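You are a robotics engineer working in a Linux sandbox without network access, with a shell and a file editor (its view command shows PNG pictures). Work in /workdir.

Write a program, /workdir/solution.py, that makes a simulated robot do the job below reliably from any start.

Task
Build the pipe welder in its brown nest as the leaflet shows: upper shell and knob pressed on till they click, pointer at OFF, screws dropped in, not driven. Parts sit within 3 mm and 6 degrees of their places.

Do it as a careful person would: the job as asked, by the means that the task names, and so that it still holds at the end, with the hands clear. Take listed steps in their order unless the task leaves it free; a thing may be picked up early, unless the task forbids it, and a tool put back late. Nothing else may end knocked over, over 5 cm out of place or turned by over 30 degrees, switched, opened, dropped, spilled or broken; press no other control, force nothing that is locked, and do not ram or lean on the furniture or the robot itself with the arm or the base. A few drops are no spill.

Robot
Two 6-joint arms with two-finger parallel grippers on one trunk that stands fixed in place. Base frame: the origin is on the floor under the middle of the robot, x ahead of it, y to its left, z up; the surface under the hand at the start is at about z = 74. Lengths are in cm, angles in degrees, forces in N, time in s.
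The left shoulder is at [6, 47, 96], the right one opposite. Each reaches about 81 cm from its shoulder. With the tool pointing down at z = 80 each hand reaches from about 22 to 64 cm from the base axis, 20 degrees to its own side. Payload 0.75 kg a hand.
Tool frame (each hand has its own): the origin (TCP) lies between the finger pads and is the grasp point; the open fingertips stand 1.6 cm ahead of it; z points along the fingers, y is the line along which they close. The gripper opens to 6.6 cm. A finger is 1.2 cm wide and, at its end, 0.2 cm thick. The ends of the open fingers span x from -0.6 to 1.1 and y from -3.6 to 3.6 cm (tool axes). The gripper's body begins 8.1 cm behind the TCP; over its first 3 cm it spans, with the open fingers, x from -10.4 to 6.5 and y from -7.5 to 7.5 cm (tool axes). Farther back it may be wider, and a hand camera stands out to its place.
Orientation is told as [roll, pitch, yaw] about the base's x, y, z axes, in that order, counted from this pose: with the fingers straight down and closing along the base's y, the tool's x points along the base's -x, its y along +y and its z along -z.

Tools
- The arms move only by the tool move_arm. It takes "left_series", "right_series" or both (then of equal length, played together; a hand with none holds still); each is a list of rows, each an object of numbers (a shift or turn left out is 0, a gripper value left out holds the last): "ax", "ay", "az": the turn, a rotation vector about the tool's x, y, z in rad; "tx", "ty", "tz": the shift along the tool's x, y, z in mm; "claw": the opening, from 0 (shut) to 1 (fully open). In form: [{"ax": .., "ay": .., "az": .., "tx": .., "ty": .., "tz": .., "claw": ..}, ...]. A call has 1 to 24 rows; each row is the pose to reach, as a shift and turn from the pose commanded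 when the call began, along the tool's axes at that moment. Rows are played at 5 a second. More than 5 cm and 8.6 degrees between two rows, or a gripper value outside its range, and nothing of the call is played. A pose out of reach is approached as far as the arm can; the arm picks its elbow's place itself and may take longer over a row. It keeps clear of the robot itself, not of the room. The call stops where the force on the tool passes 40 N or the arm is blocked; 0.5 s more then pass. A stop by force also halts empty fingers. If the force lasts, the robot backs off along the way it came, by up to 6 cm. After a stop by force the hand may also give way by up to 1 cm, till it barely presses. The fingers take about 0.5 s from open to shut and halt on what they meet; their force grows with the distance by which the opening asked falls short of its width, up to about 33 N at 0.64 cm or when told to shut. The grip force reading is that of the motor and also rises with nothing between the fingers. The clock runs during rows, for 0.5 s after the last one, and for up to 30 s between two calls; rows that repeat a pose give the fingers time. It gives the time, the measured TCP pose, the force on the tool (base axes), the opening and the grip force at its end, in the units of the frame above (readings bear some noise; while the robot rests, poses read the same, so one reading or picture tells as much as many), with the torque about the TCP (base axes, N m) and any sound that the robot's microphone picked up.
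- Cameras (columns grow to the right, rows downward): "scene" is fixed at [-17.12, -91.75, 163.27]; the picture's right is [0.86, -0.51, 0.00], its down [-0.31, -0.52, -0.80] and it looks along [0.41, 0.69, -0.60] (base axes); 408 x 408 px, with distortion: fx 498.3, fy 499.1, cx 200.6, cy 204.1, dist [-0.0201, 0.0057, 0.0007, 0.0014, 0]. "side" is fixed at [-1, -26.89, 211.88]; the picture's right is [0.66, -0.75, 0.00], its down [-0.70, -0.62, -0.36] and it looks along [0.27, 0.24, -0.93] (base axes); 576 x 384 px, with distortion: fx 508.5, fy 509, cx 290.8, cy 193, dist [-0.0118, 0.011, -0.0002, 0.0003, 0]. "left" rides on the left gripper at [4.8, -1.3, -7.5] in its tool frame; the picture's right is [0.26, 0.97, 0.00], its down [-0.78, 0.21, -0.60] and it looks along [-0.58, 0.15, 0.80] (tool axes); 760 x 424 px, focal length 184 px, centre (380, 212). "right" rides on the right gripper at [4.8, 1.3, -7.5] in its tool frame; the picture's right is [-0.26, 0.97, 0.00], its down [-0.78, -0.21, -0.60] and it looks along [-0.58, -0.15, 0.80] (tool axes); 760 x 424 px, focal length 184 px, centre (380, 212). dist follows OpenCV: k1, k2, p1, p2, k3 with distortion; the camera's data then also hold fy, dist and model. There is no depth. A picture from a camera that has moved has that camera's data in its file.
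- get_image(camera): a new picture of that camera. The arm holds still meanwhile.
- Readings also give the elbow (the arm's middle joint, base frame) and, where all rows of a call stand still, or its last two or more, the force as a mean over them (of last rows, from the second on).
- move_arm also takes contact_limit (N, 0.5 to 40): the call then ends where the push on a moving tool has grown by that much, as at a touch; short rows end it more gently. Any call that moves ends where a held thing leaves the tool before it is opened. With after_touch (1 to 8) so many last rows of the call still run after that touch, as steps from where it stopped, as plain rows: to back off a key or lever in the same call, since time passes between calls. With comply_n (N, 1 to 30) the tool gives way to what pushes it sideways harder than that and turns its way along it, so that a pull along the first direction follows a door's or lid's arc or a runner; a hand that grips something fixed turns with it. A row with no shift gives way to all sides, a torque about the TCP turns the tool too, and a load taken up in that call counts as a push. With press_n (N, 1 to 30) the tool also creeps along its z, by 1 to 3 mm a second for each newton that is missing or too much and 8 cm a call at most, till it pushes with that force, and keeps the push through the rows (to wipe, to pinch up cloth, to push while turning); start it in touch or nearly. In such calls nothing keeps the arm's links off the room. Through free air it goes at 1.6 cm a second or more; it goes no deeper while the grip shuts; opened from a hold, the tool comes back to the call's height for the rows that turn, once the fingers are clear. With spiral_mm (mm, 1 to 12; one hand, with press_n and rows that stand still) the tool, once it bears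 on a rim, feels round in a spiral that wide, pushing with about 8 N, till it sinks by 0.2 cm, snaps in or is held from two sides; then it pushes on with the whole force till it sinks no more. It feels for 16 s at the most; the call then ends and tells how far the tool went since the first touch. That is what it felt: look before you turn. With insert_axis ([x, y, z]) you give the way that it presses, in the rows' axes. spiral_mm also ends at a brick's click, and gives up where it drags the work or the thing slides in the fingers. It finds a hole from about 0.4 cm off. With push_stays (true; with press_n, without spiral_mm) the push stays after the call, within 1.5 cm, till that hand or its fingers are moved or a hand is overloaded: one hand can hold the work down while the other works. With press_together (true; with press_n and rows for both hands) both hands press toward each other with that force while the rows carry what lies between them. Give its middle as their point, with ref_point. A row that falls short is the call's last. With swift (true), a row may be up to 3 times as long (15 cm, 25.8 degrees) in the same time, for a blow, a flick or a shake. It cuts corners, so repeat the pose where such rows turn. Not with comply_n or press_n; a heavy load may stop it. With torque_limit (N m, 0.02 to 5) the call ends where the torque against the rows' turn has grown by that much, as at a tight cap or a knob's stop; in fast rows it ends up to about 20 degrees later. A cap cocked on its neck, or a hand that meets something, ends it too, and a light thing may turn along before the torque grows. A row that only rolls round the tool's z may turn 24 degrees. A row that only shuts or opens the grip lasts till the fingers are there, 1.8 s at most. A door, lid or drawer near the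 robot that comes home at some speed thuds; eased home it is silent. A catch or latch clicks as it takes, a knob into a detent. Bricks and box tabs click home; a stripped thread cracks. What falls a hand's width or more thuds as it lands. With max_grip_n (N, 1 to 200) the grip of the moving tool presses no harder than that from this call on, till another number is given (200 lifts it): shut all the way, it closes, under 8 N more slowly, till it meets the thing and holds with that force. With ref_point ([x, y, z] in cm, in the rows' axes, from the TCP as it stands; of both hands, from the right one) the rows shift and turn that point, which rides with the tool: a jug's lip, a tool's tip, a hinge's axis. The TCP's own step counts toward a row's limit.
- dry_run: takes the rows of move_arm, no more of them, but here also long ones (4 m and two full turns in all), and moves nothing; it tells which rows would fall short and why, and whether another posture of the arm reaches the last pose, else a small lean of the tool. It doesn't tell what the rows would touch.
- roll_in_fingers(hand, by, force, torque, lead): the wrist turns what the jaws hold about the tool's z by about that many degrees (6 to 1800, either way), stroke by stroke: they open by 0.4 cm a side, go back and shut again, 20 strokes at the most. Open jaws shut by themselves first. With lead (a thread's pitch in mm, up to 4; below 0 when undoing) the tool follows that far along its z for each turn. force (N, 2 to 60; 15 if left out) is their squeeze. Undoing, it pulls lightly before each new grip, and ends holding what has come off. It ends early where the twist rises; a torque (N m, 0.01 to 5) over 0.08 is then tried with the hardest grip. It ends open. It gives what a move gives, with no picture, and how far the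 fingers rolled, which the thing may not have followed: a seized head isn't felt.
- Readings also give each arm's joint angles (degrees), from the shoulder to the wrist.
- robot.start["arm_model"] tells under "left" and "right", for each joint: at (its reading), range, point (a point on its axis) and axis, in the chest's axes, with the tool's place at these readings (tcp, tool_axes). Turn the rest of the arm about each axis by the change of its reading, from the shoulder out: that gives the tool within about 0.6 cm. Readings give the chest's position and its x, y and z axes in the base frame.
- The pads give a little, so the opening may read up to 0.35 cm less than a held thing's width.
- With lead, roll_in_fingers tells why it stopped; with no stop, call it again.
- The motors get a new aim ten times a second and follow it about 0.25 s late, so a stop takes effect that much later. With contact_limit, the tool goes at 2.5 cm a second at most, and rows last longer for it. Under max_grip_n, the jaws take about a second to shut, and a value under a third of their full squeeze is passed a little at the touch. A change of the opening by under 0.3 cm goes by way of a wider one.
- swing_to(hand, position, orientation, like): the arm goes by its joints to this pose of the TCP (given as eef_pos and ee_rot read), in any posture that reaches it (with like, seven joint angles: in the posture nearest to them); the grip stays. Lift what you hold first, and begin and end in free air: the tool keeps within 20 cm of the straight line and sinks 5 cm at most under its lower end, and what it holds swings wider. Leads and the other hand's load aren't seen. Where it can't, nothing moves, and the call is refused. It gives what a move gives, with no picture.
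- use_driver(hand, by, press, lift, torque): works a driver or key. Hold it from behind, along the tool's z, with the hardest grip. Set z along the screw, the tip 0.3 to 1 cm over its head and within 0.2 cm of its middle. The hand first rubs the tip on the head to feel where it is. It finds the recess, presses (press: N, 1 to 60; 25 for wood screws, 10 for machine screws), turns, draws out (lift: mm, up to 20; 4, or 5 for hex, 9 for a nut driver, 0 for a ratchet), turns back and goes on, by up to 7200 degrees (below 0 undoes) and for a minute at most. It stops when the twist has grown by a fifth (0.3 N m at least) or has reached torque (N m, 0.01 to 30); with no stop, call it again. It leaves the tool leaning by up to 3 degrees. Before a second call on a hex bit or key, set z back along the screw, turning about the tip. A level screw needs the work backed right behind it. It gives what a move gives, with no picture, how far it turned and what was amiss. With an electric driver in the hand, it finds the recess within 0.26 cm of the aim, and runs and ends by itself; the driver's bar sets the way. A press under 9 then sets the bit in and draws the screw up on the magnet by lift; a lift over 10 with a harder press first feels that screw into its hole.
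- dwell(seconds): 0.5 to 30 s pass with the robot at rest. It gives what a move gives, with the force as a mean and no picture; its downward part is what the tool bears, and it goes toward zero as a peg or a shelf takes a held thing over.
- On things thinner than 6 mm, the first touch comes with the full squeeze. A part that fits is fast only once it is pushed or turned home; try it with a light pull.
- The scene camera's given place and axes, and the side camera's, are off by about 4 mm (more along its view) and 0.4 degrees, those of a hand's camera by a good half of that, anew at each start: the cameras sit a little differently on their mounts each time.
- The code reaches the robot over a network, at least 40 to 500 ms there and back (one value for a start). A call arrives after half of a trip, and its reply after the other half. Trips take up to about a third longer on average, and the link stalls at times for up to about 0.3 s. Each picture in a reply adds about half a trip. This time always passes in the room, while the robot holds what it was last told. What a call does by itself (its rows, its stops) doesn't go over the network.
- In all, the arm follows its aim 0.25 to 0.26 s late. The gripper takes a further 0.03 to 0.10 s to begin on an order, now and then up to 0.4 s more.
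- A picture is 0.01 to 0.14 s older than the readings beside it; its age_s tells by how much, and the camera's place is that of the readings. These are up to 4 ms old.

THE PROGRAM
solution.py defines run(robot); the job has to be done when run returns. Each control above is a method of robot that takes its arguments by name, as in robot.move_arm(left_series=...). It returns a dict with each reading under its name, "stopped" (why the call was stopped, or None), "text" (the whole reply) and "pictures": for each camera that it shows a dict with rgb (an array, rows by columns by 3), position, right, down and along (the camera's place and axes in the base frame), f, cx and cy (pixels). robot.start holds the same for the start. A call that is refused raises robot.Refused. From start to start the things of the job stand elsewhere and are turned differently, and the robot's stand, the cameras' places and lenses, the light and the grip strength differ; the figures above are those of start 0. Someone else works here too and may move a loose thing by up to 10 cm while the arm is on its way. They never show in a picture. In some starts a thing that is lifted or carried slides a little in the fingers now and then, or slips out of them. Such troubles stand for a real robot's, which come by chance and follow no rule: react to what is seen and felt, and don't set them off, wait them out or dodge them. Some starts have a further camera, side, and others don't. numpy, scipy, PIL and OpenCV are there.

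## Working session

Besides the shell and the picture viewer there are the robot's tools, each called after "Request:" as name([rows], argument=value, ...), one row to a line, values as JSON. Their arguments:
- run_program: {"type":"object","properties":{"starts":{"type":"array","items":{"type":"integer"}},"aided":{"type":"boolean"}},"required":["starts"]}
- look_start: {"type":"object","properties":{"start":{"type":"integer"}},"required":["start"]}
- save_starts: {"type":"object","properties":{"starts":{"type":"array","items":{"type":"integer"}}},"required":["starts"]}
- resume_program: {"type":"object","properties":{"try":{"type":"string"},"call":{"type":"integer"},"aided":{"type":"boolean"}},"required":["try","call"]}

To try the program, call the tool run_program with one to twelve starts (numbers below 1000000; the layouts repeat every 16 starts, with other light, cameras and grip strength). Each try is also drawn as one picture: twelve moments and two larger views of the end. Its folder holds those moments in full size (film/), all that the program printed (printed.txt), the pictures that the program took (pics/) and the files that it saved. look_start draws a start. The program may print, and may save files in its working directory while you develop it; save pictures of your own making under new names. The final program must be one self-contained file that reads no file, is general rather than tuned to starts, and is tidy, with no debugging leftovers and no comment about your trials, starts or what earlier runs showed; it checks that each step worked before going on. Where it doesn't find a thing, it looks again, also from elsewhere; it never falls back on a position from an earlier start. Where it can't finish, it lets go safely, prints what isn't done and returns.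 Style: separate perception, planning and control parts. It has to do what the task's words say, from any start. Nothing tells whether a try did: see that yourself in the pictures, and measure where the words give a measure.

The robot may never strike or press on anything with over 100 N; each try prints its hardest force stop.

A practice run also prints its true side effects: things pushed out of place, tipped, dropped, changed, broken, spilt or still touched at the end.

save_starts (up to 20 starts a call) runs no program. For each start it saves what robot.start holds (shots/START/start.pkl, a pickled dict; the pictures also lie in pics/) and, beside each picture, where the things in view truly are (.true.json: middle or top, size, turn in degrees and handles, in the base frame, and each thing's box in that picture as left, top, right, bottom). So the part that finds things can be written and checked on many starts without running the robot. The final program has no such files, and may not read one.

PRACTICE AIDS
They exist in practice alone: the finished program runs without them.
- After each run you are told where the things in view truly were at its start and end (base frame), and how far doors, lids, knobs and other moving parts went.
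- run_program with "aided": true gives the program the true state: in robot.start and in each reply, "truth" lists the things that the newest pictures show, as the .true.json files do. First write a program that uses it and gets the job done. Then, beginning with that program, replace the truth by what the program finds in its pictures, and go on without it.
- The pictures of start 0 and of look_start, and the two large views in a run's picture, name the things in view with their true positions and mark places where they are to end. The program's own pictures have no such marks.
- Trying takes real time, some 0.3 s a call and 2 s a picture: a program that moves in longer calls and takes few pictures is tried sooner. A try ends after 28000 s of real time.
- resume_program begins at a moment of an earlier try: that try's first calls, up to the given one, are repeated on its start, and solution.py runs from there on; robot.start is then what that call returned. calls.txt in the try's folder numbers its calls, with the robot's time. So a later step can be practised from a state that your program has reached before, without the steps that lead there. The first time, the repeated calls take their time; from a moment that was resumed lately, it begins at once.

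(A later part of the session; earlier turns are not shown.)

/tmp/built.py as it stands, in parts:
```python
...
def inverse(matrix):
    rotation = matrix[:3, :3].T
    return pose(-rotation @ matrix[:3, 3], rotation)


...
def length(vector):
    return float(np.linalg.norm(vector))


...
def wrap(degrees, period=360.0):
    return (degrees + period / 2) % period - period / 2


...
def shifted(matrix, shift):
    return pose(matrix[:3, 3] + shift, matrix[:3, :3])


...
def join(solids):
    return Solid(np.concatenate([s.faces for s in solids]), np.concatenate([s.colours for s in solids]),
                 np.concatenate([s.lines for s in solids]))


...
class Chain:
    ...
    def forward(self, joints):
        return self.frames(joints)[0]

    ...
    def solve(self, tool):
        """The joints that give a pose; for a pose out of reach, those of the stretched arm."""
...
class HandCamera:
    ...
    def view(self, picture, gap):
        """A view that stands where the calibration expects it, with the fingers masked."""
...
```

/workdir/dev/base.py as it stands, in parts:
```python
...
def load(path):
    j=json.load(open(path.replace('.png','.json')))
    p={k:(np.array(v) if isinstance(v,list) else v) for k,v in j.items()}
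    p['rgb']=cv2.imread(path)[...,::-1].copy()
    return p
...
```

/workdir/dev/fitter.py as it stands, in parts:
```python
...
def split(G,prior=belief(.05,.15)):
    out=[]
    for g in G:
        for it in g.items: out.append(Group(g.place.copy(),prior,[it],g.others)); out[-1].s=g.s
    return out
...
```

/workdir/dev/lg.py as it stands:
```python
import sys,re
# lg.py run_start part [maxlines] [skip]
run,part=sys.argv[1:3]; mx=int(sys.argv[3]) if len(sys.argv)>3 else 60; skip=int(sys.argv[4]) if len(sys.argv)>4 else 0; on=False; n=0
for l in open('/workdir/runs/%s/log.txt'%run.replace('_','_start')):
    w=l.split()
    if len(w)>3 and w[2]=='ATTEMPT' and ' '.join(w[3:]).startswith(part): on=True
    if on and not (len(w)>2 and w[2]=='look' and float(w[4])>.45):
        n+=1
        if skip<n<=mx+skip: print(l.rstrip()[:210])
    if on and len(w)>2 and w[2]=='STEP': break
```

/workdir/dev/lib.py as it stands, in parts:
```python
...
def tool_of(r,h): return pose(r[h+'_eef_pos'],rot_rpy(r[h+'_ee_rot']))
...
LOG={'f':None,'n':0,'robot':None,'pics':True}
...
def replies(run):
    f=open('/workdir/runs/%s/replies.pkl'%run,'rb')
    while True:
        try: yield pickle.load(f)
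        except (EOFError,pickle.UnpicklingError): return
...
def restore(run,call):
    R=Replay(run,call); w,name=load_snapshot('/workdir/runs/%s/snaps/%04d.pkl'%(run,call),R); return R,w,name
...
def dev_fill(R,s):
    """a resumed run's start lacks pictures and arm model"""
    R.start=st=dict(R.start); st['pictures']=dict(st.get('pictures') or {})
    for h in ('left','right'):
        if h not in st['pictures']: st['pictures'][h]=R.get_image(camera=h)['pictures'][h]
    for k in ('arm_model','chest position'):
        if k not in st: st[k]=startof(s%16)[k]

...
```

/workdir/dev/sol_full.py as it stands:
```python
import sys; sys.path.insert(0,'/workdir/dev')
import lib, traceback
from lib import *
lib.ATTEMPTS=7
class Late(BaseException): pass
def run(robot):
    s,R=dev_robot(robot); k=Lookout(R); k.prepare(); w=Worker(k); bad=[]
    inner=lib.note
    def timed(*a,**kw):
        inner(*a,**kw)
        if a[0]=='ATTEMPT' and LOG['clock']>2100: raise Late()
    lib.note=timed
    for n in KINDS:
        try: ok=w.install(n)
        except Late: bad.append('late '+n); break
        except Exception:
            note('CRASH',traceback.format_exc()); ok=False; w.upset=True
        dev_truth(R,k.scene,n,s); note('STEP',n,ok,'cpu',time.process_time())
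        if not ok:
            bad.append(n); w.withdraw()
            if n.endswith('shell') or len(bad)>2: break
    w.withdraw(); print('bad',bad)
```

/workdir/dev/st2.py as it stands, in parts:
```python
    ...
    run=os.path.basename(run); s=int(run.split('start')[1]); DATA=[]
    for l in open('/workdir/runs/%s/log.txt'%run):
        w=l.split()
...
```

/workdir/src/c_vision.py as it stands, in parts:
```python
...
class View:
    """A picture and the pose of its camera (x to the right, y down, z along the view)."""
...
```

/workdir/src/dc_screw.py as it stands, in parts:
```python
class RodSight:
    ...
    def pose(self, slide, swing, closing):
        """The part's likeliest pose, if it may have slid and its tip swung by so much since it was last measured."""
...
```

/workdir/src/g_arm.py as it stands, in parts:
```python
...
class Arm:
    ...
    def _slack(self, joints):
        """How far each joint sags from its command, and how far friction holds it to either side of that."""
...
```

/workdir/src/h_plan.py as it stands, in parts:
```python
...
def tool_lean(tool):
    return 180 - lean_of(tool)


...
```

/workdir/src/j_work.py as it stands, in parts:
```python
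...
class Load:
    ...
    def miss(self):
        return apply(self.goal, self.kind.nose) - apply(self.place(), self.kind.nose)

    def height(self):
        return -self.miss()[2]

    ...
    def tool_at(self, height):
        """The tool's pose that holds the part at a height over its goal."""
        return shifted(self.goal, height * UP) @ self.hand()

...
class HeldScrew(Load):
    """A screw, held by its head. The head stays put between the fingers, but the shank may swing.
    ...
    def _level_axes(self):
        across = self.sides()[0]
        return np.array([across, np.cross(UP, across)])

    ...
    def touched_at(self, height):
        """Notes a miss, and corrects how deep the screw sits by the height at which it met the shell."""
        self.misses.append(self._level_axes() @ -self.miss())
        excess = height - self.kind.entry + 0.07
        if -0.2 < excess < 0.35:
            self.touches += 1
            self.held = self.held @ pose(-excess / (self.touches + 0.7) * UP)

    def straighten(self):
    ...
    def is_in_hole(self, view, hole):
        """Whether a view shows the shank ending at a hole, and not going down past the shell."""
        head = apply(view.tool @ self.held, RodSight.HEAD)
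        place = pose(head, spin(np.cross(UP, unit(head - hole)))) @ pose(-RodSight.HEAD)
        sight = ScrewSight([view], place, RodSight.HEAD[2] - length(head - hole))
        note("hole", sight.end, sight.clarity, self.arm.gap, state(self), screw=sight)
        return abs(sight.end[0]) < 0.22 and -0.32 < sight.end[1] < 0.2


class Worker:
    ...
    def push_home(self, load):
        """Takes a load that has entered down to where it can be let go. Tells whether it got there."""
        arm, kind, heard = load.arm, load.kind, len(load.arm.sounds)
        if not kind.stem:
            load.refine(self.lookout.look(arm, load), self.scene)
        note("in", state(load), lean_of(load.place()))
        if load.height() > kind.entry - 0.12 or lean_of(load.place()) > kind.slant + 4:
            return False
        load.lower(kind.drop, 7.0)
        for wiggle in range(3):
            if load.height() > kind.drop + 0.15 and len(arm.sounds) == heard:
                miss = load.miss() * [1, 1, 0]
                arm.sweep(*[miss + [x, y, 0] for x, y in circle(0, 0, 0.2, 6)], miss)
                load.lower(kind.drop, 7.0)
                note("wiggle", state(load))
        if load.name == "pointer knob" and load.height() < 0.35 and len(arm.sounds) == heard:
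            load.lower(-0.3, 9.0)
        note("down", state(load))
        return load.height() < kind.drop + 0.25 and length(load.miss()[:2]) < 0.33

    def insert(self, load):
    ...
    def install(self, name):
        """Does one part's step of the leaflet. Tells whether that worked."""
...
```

```bash
cd /workdir; python - <<'EOF'
p='src/j_work.py'; s=open(p).read()
a='''        excess = height - self.kind.entry + 0.07
        if -0.2 < excess < 0.35:
            self.touches += 1
            self.held = self.held @ pose(-excess / (self.touches + 0.7) * UP)
'''
b='''        excess = height - self.kind.entry + 0.07
        if abs(excess) < 0.35:
            self.touches += 1
            self.held = self.held @ pose(-max(excess, -0.2) / (self.touches + 0.7) * UP)
'''
assert a in s; open(p,'w').write(s.replace(a,b))
EOF
grep -h "TRUTH" runs/02[56]_start*/log.txt | awk '{n=$4" "$5; $1=$2=$3=$4=$5=""; gsub(/[\[\]]/," "); print n":"$0}' | sort -s -t: -k1,1 | awk -F: '{split($2,a," "); d=sqrt(a[1]^2+a[2]^2); if(d<0.6){ printf "%s%s(%.0f,%.0f,y%d,t%d)", ($1!=l?"\n"$1" ":""),"",d*10,a[3]*10,a[5],a[7]; l=$1}}' | grep -v "^screw" | sed 's/y0,//g; s/,t0//g' | cut -c1-330
```

```text
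blue capacitor (1,0,y-1)(2,0)(1,1)(1,1)(0,1)(1,1)(1,1,y-1)(1,1)(1,1,y-1,t180)(0,1)(2,1,y-1)(0,1,y1)(1,1)(1,1)(0,1)(1,1,y1)(1,1)(1,1)(1,1,y-1)
dial thermostat (0,0)(0,1,y1)(0,1,y1)(1,0)(0,0,y-1)(2,1)(1,1)(2,1)(1,0)(1,0)(0,1)(1,1,y-1)(1,0)(1,1)(1,1)(0,0,y-1)(2,1)(1,1,y1)(1,0)
green indicator (1,-0,y-1)(0,-0,y2)(1,-0)(0,-0,y2)(1,0)(1,0)(0,0,y5)(1,0)(1,0)(0,-0,y-1)(0,0)(1,0)(1,-0)(0,0)(0,-0,y-1)(1,-0)(0,-0)(1,0)(1,-0)
heater unit (1,1)(2,14,t11)(1,1)(1,1)(1,1)(1,1)(1,1)(0,1)(0,1)(1,1)(0,1)(1,1)(3,1)(1,1)(2,1)(2,1,y-1)(2,1)(1,1)(2,1)
lamp keeper (1,0,y-1)(1,0,y-1)(0,0,y-1)(2,0)(1,0,y-1)(1,0,y-2)(0,0,y-1)(1,0,y-2)(1,0)(0,0,y-1)(1,0)(1,0)(0,0,y-2)(1,0)(0,0)(1,0,y-1)(0,0)(1,0,y-1)(1,0,y-1)
lower shell (0,-1)(0,-1)(0,-1)(1,-1,y1)(0,-1)(0,-1)(0,-1)(0,-1)(1,-1,y1)(0,-1)(1,-1)(0,-1)(0,-1)(0,-1)(1,-1)(1,-1)(0,-1)(0,-1)(0,-1)(0,-1)
mains inlet (0,0,y-1)(1,-0,y1)(1,0,y1)(1,0,y1)(1,0)(1,0)(2,0)(2,0)(2,0,y1)(0,0)(1,0)(1,0)(2,-0)(1,0)(1,0,y-1)(3,0,y-1)(1,0,y1)(2,0)(1,0,y-3)
mica shield (0,0)(2,0)(1,0)(1,0)(1,1)(1,1)(1,0)(2,0)(1,1)(1,0)(1,0,y2)(1,0,y1)(3,0)(1,1)(1,0)(1,1)(1,0)(1,1,y1)(2,0,y1)
red indicator (1,-0)(1,-0)(1,-0)(0,0)(1,-0)(1,-0)(1,0)(0,0)(1,-0)(0,-0,y6)(1,-0,y-1)(1,0)(1,-0)(0,-0)(1,-0)(1,-0)(1,0)(1,-0)(1,-0)(1,-0)
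rocker switch (1,0,y3)(0,0)(3,3,t29)(1,0)(0,0,y1)(1,0)(0,0,y-1)(1,0)(1,0)(2,0,y2)(1,0,y1)(2,0,y-1)(0,0)(1,0)(2,0)(2,0,y1)(1,0,y1)(1,0)(2,0)
shaft bush (1,0,y5)(1,0,y3)(1,1,y-5)(1,1,y6)(1,1,y-1)(1,0,y-7)(1,1,y-4)(0,1,y2)(0,0,y7)(2,0,y6)(0,1,y-6)(1,1)(1,0,y-3)(1,0,y-6)(1,1,y-6)(0,0,y-7)(0,0,y2)(0,1,y-7,t180)(1,1,y4)
terminal block (2,0)(0,1,y-1)(1,1)(0,1)(1,1)(1,1,y1)(0,1)(0,0)(0,0,y1)(1,1)(1,1)(0,0)(0,0)(0,1,y1)(2,1,y-1)(1,0)(2,1,y-1)(0,1)
upper shell (0,0)(0,3,t3)(1,0)(1,0)(1,-0)(0,0)(0,0)(1,0,y-1)(1,0)(1,0)(0,0,y1)(0,0)(0,0)(1,0)(0,0)
```

```bash
cd /workdir; python dev/lg.py 026_39 "lamp keeper" 40 | cut -c1-170; python dev/lg.py 026_34 "mains inlet" 60 | cut -c1-170
```

```text
304 c166 ATTEMPT lamp keeper 0
314 c170 close lamp keeper sc 1.9 q 0.75 sup 0.47 [-0.1 -0.2 0.1|0.0 0.0 0.3] lean 0 #29
314 c170 PLAN lamp keeper right 1.20 -8 0 True 7.09
323 c172 measure lamp keeper 0.38 125 [-0.1 0.0 -0.0|-0.0 -0.0 0.3] #30
327 c174 near lamp keeper 3.00 [0.01 0.07 0.03] 2.20
330 c176 grip lamp keeper 1.09 29.60 1.80
332 c178 held lamp keeper 0.36 89 [0.3 -0.1 1.0|0.1 -0.3 -0.1]  #31
340 c181 measure lower shell 0.46 1030 [0.2 0.3 -0.0|-0.0 0.0 0.1] #32
340 c181 held lamp keeper 0.36 88 [-0.1 0.0 -0.0|0.0 0.3 0.1]  #33
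351 c188 TRY lamp keeper IN (0.5 0.7 0.1 F5) (1.7 -1.8 -5.6 F1)
351 c189 held lamp keeper 0.27 85 [0.0 -0.0 -0.0|0.0 0.3 0.0]  #34
351 c189 in (1.7 -1.7 -5.6 F1) 0.31
356 c193 down (0.2 -0.8 -17.5 F2)
358 c195 open 2.40 2.38 0.00 -0.80
361 c198 standing lamp keeper sc 0.5 q -0.07 sup 0.37 [-0.2 -0.2 -0.0|0.1 -0.1 0.1] True #35
361 c198 TRUTH lamp keeper [0.00 -0.03 0.02] yaw 0 tilt 0
361 c198 STEP lamp keeper True cpu 66.05
762 c373 ATTEMPT mains inlet 0
778 c378 close mains inlet sc 1.2 q 0.69 sup 0.33 [0.4 -0.4 -0.0|-0.0 -0.0 -8.2] lean 0 #77
778 c378 PLAN mains inlet right 1.88 16 0 True 14.62
787 c380 look right 0.00 0 [0.0 0.0 0.0|0.0 0.0 0.0]
787 c380 measure mains inlet 0.37 138 [-1.0 0.5 -0.0|-0.0 0.0 0.6] #78
794 c383 near mains inlet 3.68 [0.09 -0.05 0.09] 0.60
797 c385 grip mains inlet 1.81 23.90 1.60
800 c387 look right 0.27 38 [0.0 0.0 0.0|0.0 0.0 0.0]
800 c387 held mains inlet 0.36 89 [1.3 0.0 0.2|0.1 15.8 -0.2] other 0.20 #79
805 c389 measure lower shell 0.44 429 [-0.4 0.7 0.3|0.0 -0.0 0.5] #80
805 c389 held mains inlet 0.47 87 [0.0 0.0 0.0|0.1 0.2 -0.2]  #81
826 c401 TRY mains inlet IN (-1.4 0.8 -0.6 F7) (-1.0 0.2 -3.2 F5)
826 c402 held mains inlet 0.35 85 [-0.0 -0.0 -0.0|0.0 0.1 -0.1]  #82
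826 c402 in (-0.9 0.2 -3.2 F5) 0.24
831 c404 wiggle (-1.4 1.5 -3.6 F12)
833 c405 wiggle (-1.1 1.1 -3.5 F8)
837 c407 wiggle (-0.4 -0.2 -3.3 F12)
837 c407 down (-0.4 -0.2 -3.3 F12)
839 c409 measure lower shell 0.47 430 [0.2 0.0 0.1|-0.0 -0.0 -0.2] #83
839 c409 held mains inlet 0.46 87 [0.0 -0.0 0.0|0.0 0.1 -0.1]  #84
854 c418 TRY mains inlet IN (-1.3 -1.0 -0.3 F6) (-1.6 0.7 -2.9 F4)
854 c419 held mains inlet 0.34 85 [0.0 0.0 0.0|0.0 0.1 -0.0]  #85
854 c419 in (-1.6 0.7 -2.9 F4) 0.76
859 c421 wiggle (-1.6 1.0 -3.3 F8)
863 c423 wiggle (-1.3 1.0 -3.5 F12)
865 c424 wiggle (-0.6 0.7 -3.0 F10)
865 c424 down (-0.6 0.7 -3.0 F10)
867 c426 measure lower shell 0.47 430 [0.2 0.2 0.0|0.0 -0.0 0.3] #86
867 c426 held mains inlet 0.48 87 [-0.0 -0.0 0.0|0.0 0.1 -0.0]  #87
884 c434 TRY mains inlet IN (0.1 0.3 -0.1 F5) (-0.6 -0.7 -3.3 F7)
884 c435 held mains inlet 0.32 85 [-0.0 -0.0 -0.0|0.0 -0.1 -0.0]  #88
884 c435 in (-0.6 -0.7 -3.2 F7) 0.60
888 c437 wiggle (-1.2 0.3 -3.3 F11)
891 c438 wiggle (-0.6 -0.1 -3.2 F8)
895 c440 wiggle (-0.8 0.1 -3.4 F9)
895 c440 down (-0.8 0.1 -3.4 F9)
896 c442 measure lower shell 0.45 444 [-0.1 0.2 -0.1|-0.0 0.0 -0.1] #89
896 c442 held mains inlet 0.47 88 [-0.0 -0.0 -0.0|0.0 0.1 -0.0]  #90
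915 c452 TRY mains inlet IN (-2.8 0.9 -0.8 F5) (-0.8 -0.2 -2.9 F5)
915 c453 held mains inlet 0.36 86 [-0.2 -0.0 -0.1|-0.0 -0.8 0.0]  #91
915 c453 in (-0.7 -0.2 -2.7 F5) 0.41
920 c455 wiggle (-0.9 0.8 -3.2 F9)
922 c456 wiggle (-0.8 0.7 -3.1 F8)
925 c457 wiggle (-0.5 0.4 -3.1 F9)
925 c457 down (-0.5 0.4 -3.1 F9)
927 c459 measure lower shell 0.43 465 [-0.1 -0.4 0.0|0.0 -0.0 -0.2] #92
927 c459 held mains inlet 0.48 89 [-0.1 0.0 0.0|-0.0 -0.2 0.1]  #93
940 c467 TRY mains inlet IN (-0.5 -0.4 -0.2 F6) (-1.9 -0.5 -3.0 F4)
940 c468 held mains inlet 0.34 87 [0.0 0.0 0.0|-0.0 -0.5 0.0]  #94
940 c468 in (-2.0 -0.4 -3.1 F4) 0.67
947 c471 wiggle (-1.5 -0.1 -3.2 F9)
949 c472 wiggle (-1.9 0.5 -3.6 F11)
953 c474 wiggle (-0.7 -0.5 -3.4 F12)
953 c474 down (-0.7 -0.5 -3.4 F12)
955 c476 measure lower shell 0.47 443 [-0.0 0.1 0.0|-0.0 0.0 0.0] #95
955 c476 held mains inlet 0.44 92 [-0.1 0.0 0.0|-0.0 -0.0 0.1]  #96
969 c485 TRY mains inlet IN (-1.5 0.1 -3.4 F9)
969 c486 held mains inlet 0.32 87 [0.1 0.0 0.0|-0.0 -0.5 0.0]  #97
969 c486 in (-1.5 0.1 -3.5 F9) 0.76
974 c488 wiggle (-1.1 -0.1 -3.4 F11)
```

```bash
cd /workdir; python dev/lg.py 026_34 "mains inlet" 40 60 | grep -v "wiggle\|measure\|look" | cut -c1-150;  python dev/lg.py 026_35 "mains inlet" 80 | grep -v "wiggle\|measure\|look"| cut -c1-150; cd dev; cat > t_keep.py <<'EOF'
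from lib import *
for s in sys.argv[1:]:
    last=None; out=[]; n=0
    for k,kw,o in replies('026_start'+s):
        if o is None: continue
        n+=1
        t=o.get('truth')
        if t:
            t=t['things'] if isinstance(t,dict) else t; T={x['name']:x for x in t}
            if 'lamp keeper' in T and 'lower shell' in T:
                v=(wrap(T['lamp keeper']['yaw']-T['lower shell']['yaw'],180),T['lamp keeper']['tilt'])
                if v!=last and abs(v[0])<12: out.append('c%d:%d/%d'%(n,*v))
                last=v
    print(s,' '.join(out[-14:]))
EOF
python t_keep.py 38 39 32 40 41
```

```text
978 c490 down (-0.9 0.1 -3.2 F7)
978 c490 MISHAP the mains inlet doesn't go in
978 c490 ATTEMPT mains inlet 1
990 c496 open 3.08 3.10 0.00 -1.10
1005 c502 close mains inlet sc 1.2 q 0.50 sup 0.42 [2.2 2.8 0.0|0.1 -0.1 -0.3] lean 0 #98
1005 c502 PLAN mains inlet right 1.48 0 0 True 0.86
1010 c504 shows mains inlet 0.58 of 3.6
1018 c507 near mains inlet 3.28 [-0.03 0.12 -0.04] 2.10
1021 c509 grip mains inlet 1.38 23.70 1.90
1023 c511 held mains inlet 0.40 85 [-0.0 -0.0 0.1|0.1 0.1 0.0]  #100
1027 c513 held mains inlet 0.29 88 [0.1 0.0 0.1|0.0 -0.2 -0.0]  #102
1040 c520 TRY mains inlet IN (1.1 -0.9 -0.5 F5) (0.2 -0.1 -3.7 F0)
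1040 c521 held mains inlet 0.35 81 [0.0 -0.0 0.0|0.1 0.0 0.0]  #103
1040 c521 in (0.2 -0.1 -3.7 F0) 0.47
1043 c523 down (-0.1 -0.4 -7.4 F3)
1046 c525 open 2.68 2.70 0.00 -2.50
1049 c528 standing mains inlet sc 0.5 q 0.25 sup 0.28 [-0.3 0.3 -0.1|0.0 0.0 -0.2] True #104
1049 c528 TRUTH mains inlet [0.02 -0.04 0.02] yaw 0 tilt 0
1049 c528 STEP mains inlet True cpu 85.60
656 c409 ATTEMPT mains inlet 0
665 c413 close mains inlet sc 2.0 q 0.77 sup 0.52 [0.0 -0.2 0.0|0.0 0.0 1.2] lean 0 #84
665 c413 PLAN mains inlet right 1.88 8 0 True 10.06
679 c419 near mains inlet 3.68 [0.10 -0.11 -0.05] 0.90
682 c421 grip mains inlet 1.78 26.50 0.70
684 c423 held mains inlet 0.33 83 [-0.4 -0.0 -0.7|-0.0 -0.1 0.0]  #86
689 c425 held mains inlet 0.41 83 [-0.1 0.0 -0.1|-0.0 -0.0 0.0]  #88
700 c431 TRY mains inlet no (-0.0 -0.6 0.1 F5) (0.6 -1.8 0.1 F8)
701 c433 held mains inlet 0.36 83 [-0.0 0.0 0.0|0.0 0.1 -0.0]  #90
709 c439 TRY mains inlet IN (0.6 0.1 -3.2 F5)
709 c440 held mains inlet 0.35 83 [0.0 -0.0 0.0|0.0 0.1 -0.0]  #91
709 c440 in (0.6 0.1 -3.2 F5) 0.84
716 c444 down (0.1 0.5 -3.3 F8)
718 c446 held mains inlet 0.36 83 [0.0 0.0 0.0|0.0 0.0 0.0]  #93
727 c453 TRY mains inlet IN (0.4 -0.7 -3.3 F7)
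727 c454 held mains inlet 0.32 83 [0.0 -0.0 0.0|0.0 0.1 0.0]  #94
727 c454 in (0.3 -0.7 -3.3 F7) 0.73
734 c458 down (-0.5 0.5 -3.5 F8)
736 c460 held mains inlet 0.34 84 [-0.0 0.0 -0.0|0.0 0.0 -0.0]  #96
747 c467 TRY mains inlet IN (-0.8 0.1 0.1 F8) (-0.2 0.9 -3.3 F4)
747 c468 held mains inlet 0.32 84 [0.1 0.0 0.0|0.0 0.2 -0.0]  #97
747 c468 in (-0.3 0.9 -3.3 F4) 0.78
756 c473 down (-0.3 1.1 -3.5 F8)
757 c475 held mains inlet 0.33 84 [-0.1 0.0 -0.0|0.0 0.1 -0.0]  #99
768 c483 TRY mains inlet IN (0.9 -0.5 -0.1 F8) (-0.1 0.4 -3.6 F4)
768 c484 held mains inlet 0.34 83 [0.1 0.0 0.0|0.0 0.3 -0.0]  #100
768 c484 in (-0.2 0.4 -3.6 F4) 1.11
776 c489 down (-0.3 0.7 -3.5 F13)
778 c491 held mains inlet 0.34 85 [-0.1 -0.0 -0.0|0.0 0.0 -0.0]  #102
788 c497 TRY mains inlet IN (0.0 -0.7 0.1 F5) (0.8 -0.3 -3.1 F3)
788 c498 held mains inlet 0.34 86 [0.0 -0.0 0.0|0.0 0.1 -0.0]  #103
788 c498 in (0.8 -0.3 -3.1 F3) 0.60
796 c503 down (-0.3 1.4 -3.4 F8)
796 c503 MISHAP the mains inlet doesn't go in
796 c503 ATTEMPT mains inlet 1
806 c510 open 3.08 3.11 0.30 -0.20
820 c516 close mains inlet sc 1.1 q 0.35 sup 0.53 [0.4 -0.2 -0.0|-0.4 -0.2 -0.9] lean 0 #104
820 c516 PLAN mains inlet right 1.48 0 0 True 1.02
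824 c518 shows mains inlet 0.48 of 3.6
829 c521 near mains inlet 3.28 [-0.05 0.08 -0.01] 1.40
833 c523 grip mains inlet 1.37 29.00 4.60
834 c525 held mains inlet 0.48 86 [-0.1 0.0 0.3|0.1 0.0 0.1]  #106
837 c527 held mains inlet 0.38 85 [0.0 0.0 0.0|-0.0 -0.0 0.1]  #108
844 c532 TRY mains inlet IN (0.7 -0.5 -0.7 F5) (-0.8 0.5 -3.3 F1)
844 c533 held mains inlet 0.29 80 [0.0 -0.0 0.0|0.0 0.0 -0.0]  #109
844 c533 in (-0.8 0.4 -3.3 F1) 0.78
847 c535 down (-0.6 0.2 -7.1 F2)
848 c537 open 2.68 2.66 0.10 0.00
851 c540 standing mains inlet sc 0.5 q 0.27 sup 0.29 [0.5 0.7 0.1|-0.3 0.0 -0.4] True #110
851 c540 TRUTH mains inlet [-0.03 0.07 0.01] yaw 0 tilt 0
851 c540 STEP mains inlet True cpu 86.52
38 c433:-6/0 c438:-5/0 c448:-6/0 c451:-5/0 c454:-6/0 c455:-5/0 c516:-6/0 c520:-5/0 c525:-6/0 c547:-5/0 c592:-6/0 c608:-5/0 c677:-6/0 c692:-5/0
39 c384:-5/0 c385:-4/0 c394:-5/0 c465:-6/0 c485:-5/0 c488:-6/0 c491:-5/0 c530:-6/0 c536:-5/0 c547:-6/0 c598:-5/0 c604:-6/0 c633:-5/0 c758:-6/0
32 c184:-4/0 c221:-5/0 c223:-4/0 c355:-3/0 c356:-4/0 c383:-3/0 c417:-4/0 c418:-3/0 c565:-4/0 c566:-3/0 c880:-4/0 c996:-3/0 c1023:-4/0 c1257:-3/0
40 c348:-1/0 c355:-2/0 c358:-1/0 c360:-2/0 c361:-1/0 c390:-3/0 c423:-2/0 c454:-3/0 c462:-2/0 c464:-3/0 c465:-2/0 c466:-3/0 c472:-2/0 c473:-3/0
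41 c165:0/0 c177:0/1 c178:0/0 c208:-1/0 c236:0/0 c242:-4/0 c301:-3/0 c377:-4/0 c419:-3/0 c420:-4/0 c426:-3/0 c449:-2/0 c454:-3/0
```

```bash
cd /workdir/dev; cat > t_keep.py <<'EOF'
from lib import *
for s in sys.argv[2:]:
    run=sys.argv[1]+'_start'+s; steps={}
    for l in open('/workdir/runs/%s/log.txt'%run):
        w=l.split()
        if len(w)>3 and w[2]=='STEP': steps[int(w[1][1:])]=w[4][:4] if w[3]!='mica' else 'mica'
    last=None; out=[]; n=-1; on=False
    for k,kw,o in replies(run):
        if o is None: continue
        n+=1
        t=o.get('truth')
        if t and on:
            t=t['things'] if isinstance(t,dict) else t; T={x['name']:x for x in t}
            if 'lamp keeper' in T and 'lower shell' in T:
                v=wrap(T['lamp keeper']['yaw']+90,180)
                if v!=last: out.append('%d:%d'%(n,v))
                last=v
        if n in steps:
            on|=steps[n]=='keep'
            if on: out.append('|'+steps[n]+'|')
    print(s,' '.join(out)[:420], 'end',last, 'shell',T.get('lower shell',{}).get('yaw'))
EOF
python t_keep.py 026 32 33 34 35 36 37 38 39 40 41 42 43
```

```text
32 |keep| 159:-1 180:-5 185:-4 |mica| 220:-5 222:-4 |ther| |bush| |bloc| |capa| 343:-3 349:-4 354:-2 355:-3 |swit| 382:-2 |inle| 416:-3 |unit| |shel| |knob| |1| 564:-4 566:-3 |2| 879:-4 |3| 995:-3 1022:-4 |4| 1256:-3 |5| end -3.0 shell -90.0
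33 |keep| 176:0 |mica| |ther| |bush| |bloc| |capa| |swit| |inle| 507:-1 513:-2 514:-1 548:0 553:-1 |unit| |shel| |knob| |1| |2| |3| |4| |5| end -1.0 shell -90.0
34 |keep| 166:-1 176:-2 |mica| 231:-1 |ther| |bush| 290:0 291:-1 |bloc| |capa| 354:-2 369:-3 |swit| 404:-2 405:-3 |inle| 558:-2 564:-3 |unit| 596:-2 608:-3 610:-2 637:-3 640:-2 |shel| 691:-3 |knob| 714:-2 |1| |2| |3| |4| |5| end -2.0 shell -89.0
35 |keep| 164:0 206:-3 208:-4 210:-3 212:-4 |mica| 264:-5 |ther| |bush| 317:-4 323:-3 324:-4 336:-3 |bloc| 361:-4 366:-3 367:-4 |capa| 397:-3 402:-4 |swit| 442:-3 496:-4 499:-3 |inle| 570:-4 578:-3 584:-4 587:-3 |unit| 614:-4 |shel| |knob| |1| |2| |3| |4| |5| end -4.0 shell -90.0
36 |keep| 178:0 189:-1 192:0 |mica| 236:-1 |ther| |bush| 285:-2 289:-1 290:-2 |bloc| |capa| 394:-3 |swit| |inle| |unit| |shel| |knob| |1| |2| |3| |4| |5| end -3.0 shell -90.0
37 |keep| 201:-1 211:-2 213:-1 236:-2 |mica| 277:-1 290:-2 |ther| |bush| |bloc| 376:-1 383:-2 |capa| 407:-1 410:-2 415:-1 416:-2 |swit| 444:-1 445:-2 |inle| |unit| |shel| |knob| |1| |2| |3| 729:-3 |4| 763:-2 |5| end -2.0 shell -90.0
38 |keep| 162:0 |mica| 219:-5 |ther| |bush| |bloc| |capa| |swit| 393:-6 |inle| 429:-5 432:-6 437:-5 453:-6 454:-5 |unit| |shel| |knob| |1| |2| |3| |4| |5| end -5.0 shell -90.0
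39 |keep| 199:0 230:1 232:0 |mica| 253:1 |ther| |bush| 334:2 335:1 336:0 339:-4 |bloc| 393:-5 |capa| 424:-4 427:-5 431:-6 433:-5 |swit| 484:-6 490:-5 |inle| 546:-6 |unit| 597:-5 603:-6 |shel| |knob| |1| |2| |3| |4| |5| end -6.0 shell -90.0
40 |keep| 185:-1 |mica| |ther| |bush| 298:-2 302:-1 312:-2 |bloc| 347:-1 354:-2 357:-1 359:-2 360:-1 |capa| 389:-2 |swit| 423:-3 |inle| 452:-2 459:-3 461:-2 465:-3 471:-2 |unit| 507:-3 |shel| |knob| |1| |2| |3| |4| |5| end -3.0 shell -90.0
41 |keep| 181:0 |mica| 233:-1 235:0 241:-4 |ther| |bush| 300:-3 |bloc| 338:-4 |capa| |swit| 425:-2 |inle| 453:-3 |unit| |shel| |knob| |1| |2| |3| |4| |5| end -3.0 shell -90.0
42 |keep| 160:-1 172:-2 177:-1 |mica| 211:-3 |ther| |bush| 287:-4 |bloc| 348:-3 350:-4 |capa| |swit| 433:-3 443:-4 |inle| 492:-3 |unit| 514:-4 |shel| |knob| |1| |2| |3| |4| |5| end -4.0 shell -90.0
43 |keep| 177:-1 187:-2 195:-1 |mica| |ther| 265:-2 272:-1 |bush| 294:-2 297:-1 298:-2 299:-1 300:-2 |bloc| 330:-1 336:-2 345:-1 346:-2 350:-1 351:-3 |capa| 376:-2 |swit| 441:-1 446:-2 464:-1 |inle| 489:-2 |unit| |shel| |knob| |1| 659:-3 |2| |3| 719:-2 |4| |5| end -2.0 shell -90.0
```

```bash
cd /workdir; python - <<'EOF'
p='src/j_work.py'; s=open(p).read()
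a='''        return load.height() < kind.drop + 0.25 and length(load.miss()[:2]) < 0.33
'''
b='''        if kind.crown and load.tries and not kind.big:
            return load.height() < kind.entry - 0.27 and length(load.miss()[:2]) < 0.2
'''+a
assert a in s; open(p,'w').write(s.replace(a,b))
EOF
cd dev; grep -h "ATTEMPT screw 1 0" ../runs/026_start42/log.txt; cat > t_fake.py <<'EOF'
from lib import *
import lib
LOG['f']=sys.stdout; LOG['pics']=False
R,w,name=restore('026_start42',int(sys.argv[1]))
pic=[o for k,kw,o in replies('026_start42') if k=='get_image'][-12]
def send(arm,aims,gap=None,**o):
    arm.aim=aims[-1]; j=arm.chain.solve(shifted(arm.aim,-arm.trim)); sag,fr=arm._slack(j); arm.joints=j+sag-arm.heading*fr
    if gap is not None: arm.gap=max(gap,.45); arm.grip=12*(gap<.4)
    arm.force=np.array([0,0,2.])
    if w.load is not None and w.load.tries<5 and w.load.height()<1.9: arm.force[2]=5
Arm._send=send
def look(arm):
    p=dict(pic['pictures']['right']); c=arm.chain.forward(arm.joints)@inverse(tool_of(pic,'right'))@View(p).camera
    p.update(position=c[:3,3],right=c[:3,0],down=c[:3,1],along=c[:3,2]); return p,arm.camera.view(p,arm.gap)
Arm.look=look
o=HeldScrew.landing
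def landing(L):
    r=o(L); print('   aim',L._level_axes()@(r-L.goal)[:3,3],'tool lean %.1f'%tool_lean(L.tool_at(0)),'tip err',(L.tool_at(0)@L.held)[:3,3]-L.goal[:3,3]); return r
HeldScrew.landing=landing
lib.ATTEMPTS=1
print(w.install(name))
EOF
python t_fake.py $(grep -h "ATTEMPT screw 1 0" ../runs/026_start42/log.txt | awk '{print substr($2,2)}') | grep -v "look\|measure" | head -60
```

```text
980 c562 ATTEMPT screw 1 0 
0 c562 ATTEMPT screw 1 0 
0 c562 PLAN screw 1 left 0.55 24 0 True 13.37 Traceback (most recent call last):
  File "/workdir/dev/t_fake.py", line 21, in <module>
    print(w.install(name))
          ~~~~~~~~~^^^^^^
  File "/workdir/src/j_work.py", line 510, in install
    seated, jammed = self.advance(name, jammed), False
                     ~~~~~~~~~~~~^^^^^^^^^^^^^^
  File "/workdir/src/j_work.py", line 496, in advance
    self.take(name)
    ~~~~~~~~~^^^^^^
  File "/workdir/src/j_work.py", line 474, in take
    self.pick(name, move)
    ~~~~~~~~~^^^^^^^^^^^^
  File "/workdir/src/j_work.py", line 223, in pick
    tool, asked = self.approach(name, move), 0.0
                  ~~~~~~~~~~~~~^^^^^^^^^^^^
  File "/workdir/src/j_work.py", line 203, in approach
    view = lookout.look(arm)
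  File "/workdir/src/i_look.py", line 34, in look
    picture, view = arm.look()
                    ~~~~~~~~^^
  File "/workdir/dev/t_fake.py", line 13, in look
    p=dict(pic['pictures']['right']); c=arm.chain.forward(arm.joints)@inverse(tool_of(pic,'right'))@View(p).camera
                                                                              ~~~~~~~^^^^^^^^^^^^^
  File "/workdir/dev/lib.py", line 54, in tool_of
    def tool_of(r,h): return pose(r[h+'_eef_pos'],rot_rpy(r[h+'_ee_rot']))
                                  ~^^^^^^^^^^^^^^
KeyError: 'right_eef_pos'
```

```bash
cd /workdir/dev; sed -i "s/^pic=.*/pic=R.start/; s/p=dict(pic\['pictures'\]\['right'\])/p=dict(pic['pictures'][arm.side])/; s/tool_of(pic,'right')/tool_of(pic,arm.side)/" t_fake.py; python t_fake.py 562 | grep -v "look\|measure" | head -60
```

```text
0 c562 ATTEMPT screw 1 0 
0 c562 PLAN screw 1 left 0.55 24 0 True 13.37 
0 c562 near screw 1 2.35 [0.01 -0.00 0.01] 2.00 
0 c562 grip screw 1 0.45 12 2.00 
0 c562 rod 0.45 [0.00 -0.05] 0.08 0.02 
   aim [-0. -0.] tool lean 24.0 tip err [0. 0. 0.]
0 c562 TRY screw 1 no (-0.0 0.0 -0.8 F5) 
0 c562 rod 0.45 [0.00 -0.08] 0.10 0.09 
   aim [-0. -0.] tool lean 24.0 tip err [ 0. -0.  0.]
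0 c562 TRY screw 1 no (-0.0 0.0 -0.8 F5) 
0 c562 rod 0.45 [0.00 -0.08] 0.09 0.13 
   aim [ 0.   -0.15] tool lean 24.0 tip err [ 0. -0.  0.]
0 c562 TRY screw 1 no (1.0 1.1 -0.8 F5) 
0 c562 rod 0.45 [0.00 -0.07] 0.09 0.17 
   aim [0.   0.18] tool lean 24.0 tip err [0. 0. 0.]
0 c562 TRY screw 1 no (-1.3 -1.3 -0.8 F5) 
0 c562 rod 0.45 [0.00 -0.07] 0.09 0.21 
   aim [-0.   -0.18] tool lean 24.0 tip err [0. 0. 0.]
0 c562 TRY screw 1 no (1.2 1.3 -0.8 F5) 
0 c562 rod 0.45 [0.00 -0.07] 0.09 0.25 
   aim [-0.    0.15] tool lean 24.0 tip err [0. 0. 0.]
0 c562 TRY screw 1 IN (-1.1 -1.0 -4.0 F2) 
0 c562 hole [-0.08 -0.06] 0.08 0.45 (-1.1 -1.0 -6.0 F2) 
0 c562 down (-1.1 -1.0 -15.0 F2) 
0 c562 open 1.75 1.75 0 2.00 
0 c562 standing screw 1 sc 0.2 q 0.33 sup 0.14 [0.9 -1.0 9.8|-23.0 -23.5 0.1] True 
False
```

```bash
cd /workdir; sed -i 's/        return abs(sight.end\[0\]) < 0.22 and -0.32 < sight.end\[1\] < 0.2/        return sight.clarity > 0.3 and abs(sight.end[0]) < 0.22 and -0.32 < sight.end[1] < 0.2/' src/j_work.py; cp -r src bak/src_029; sed "s#^import lib, traceback#import os; os.environ['SRC']='/workdir/bak/src_029'\nimport lib, traceback#" dev/sol_full.py > solution.py; head -4 solution.py; rm -f /tmp/screw_026_*.pkl.bak; df -h /workdir | tail -1
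```

```text
import sys; sys.path.insert(0,'/workdir/dev')
import os; os.environ['SRC']='/workdir/bak/src_029'
import lib, traceback
from lib import *
/dev/vda        252G   19G   63G  24% /
```

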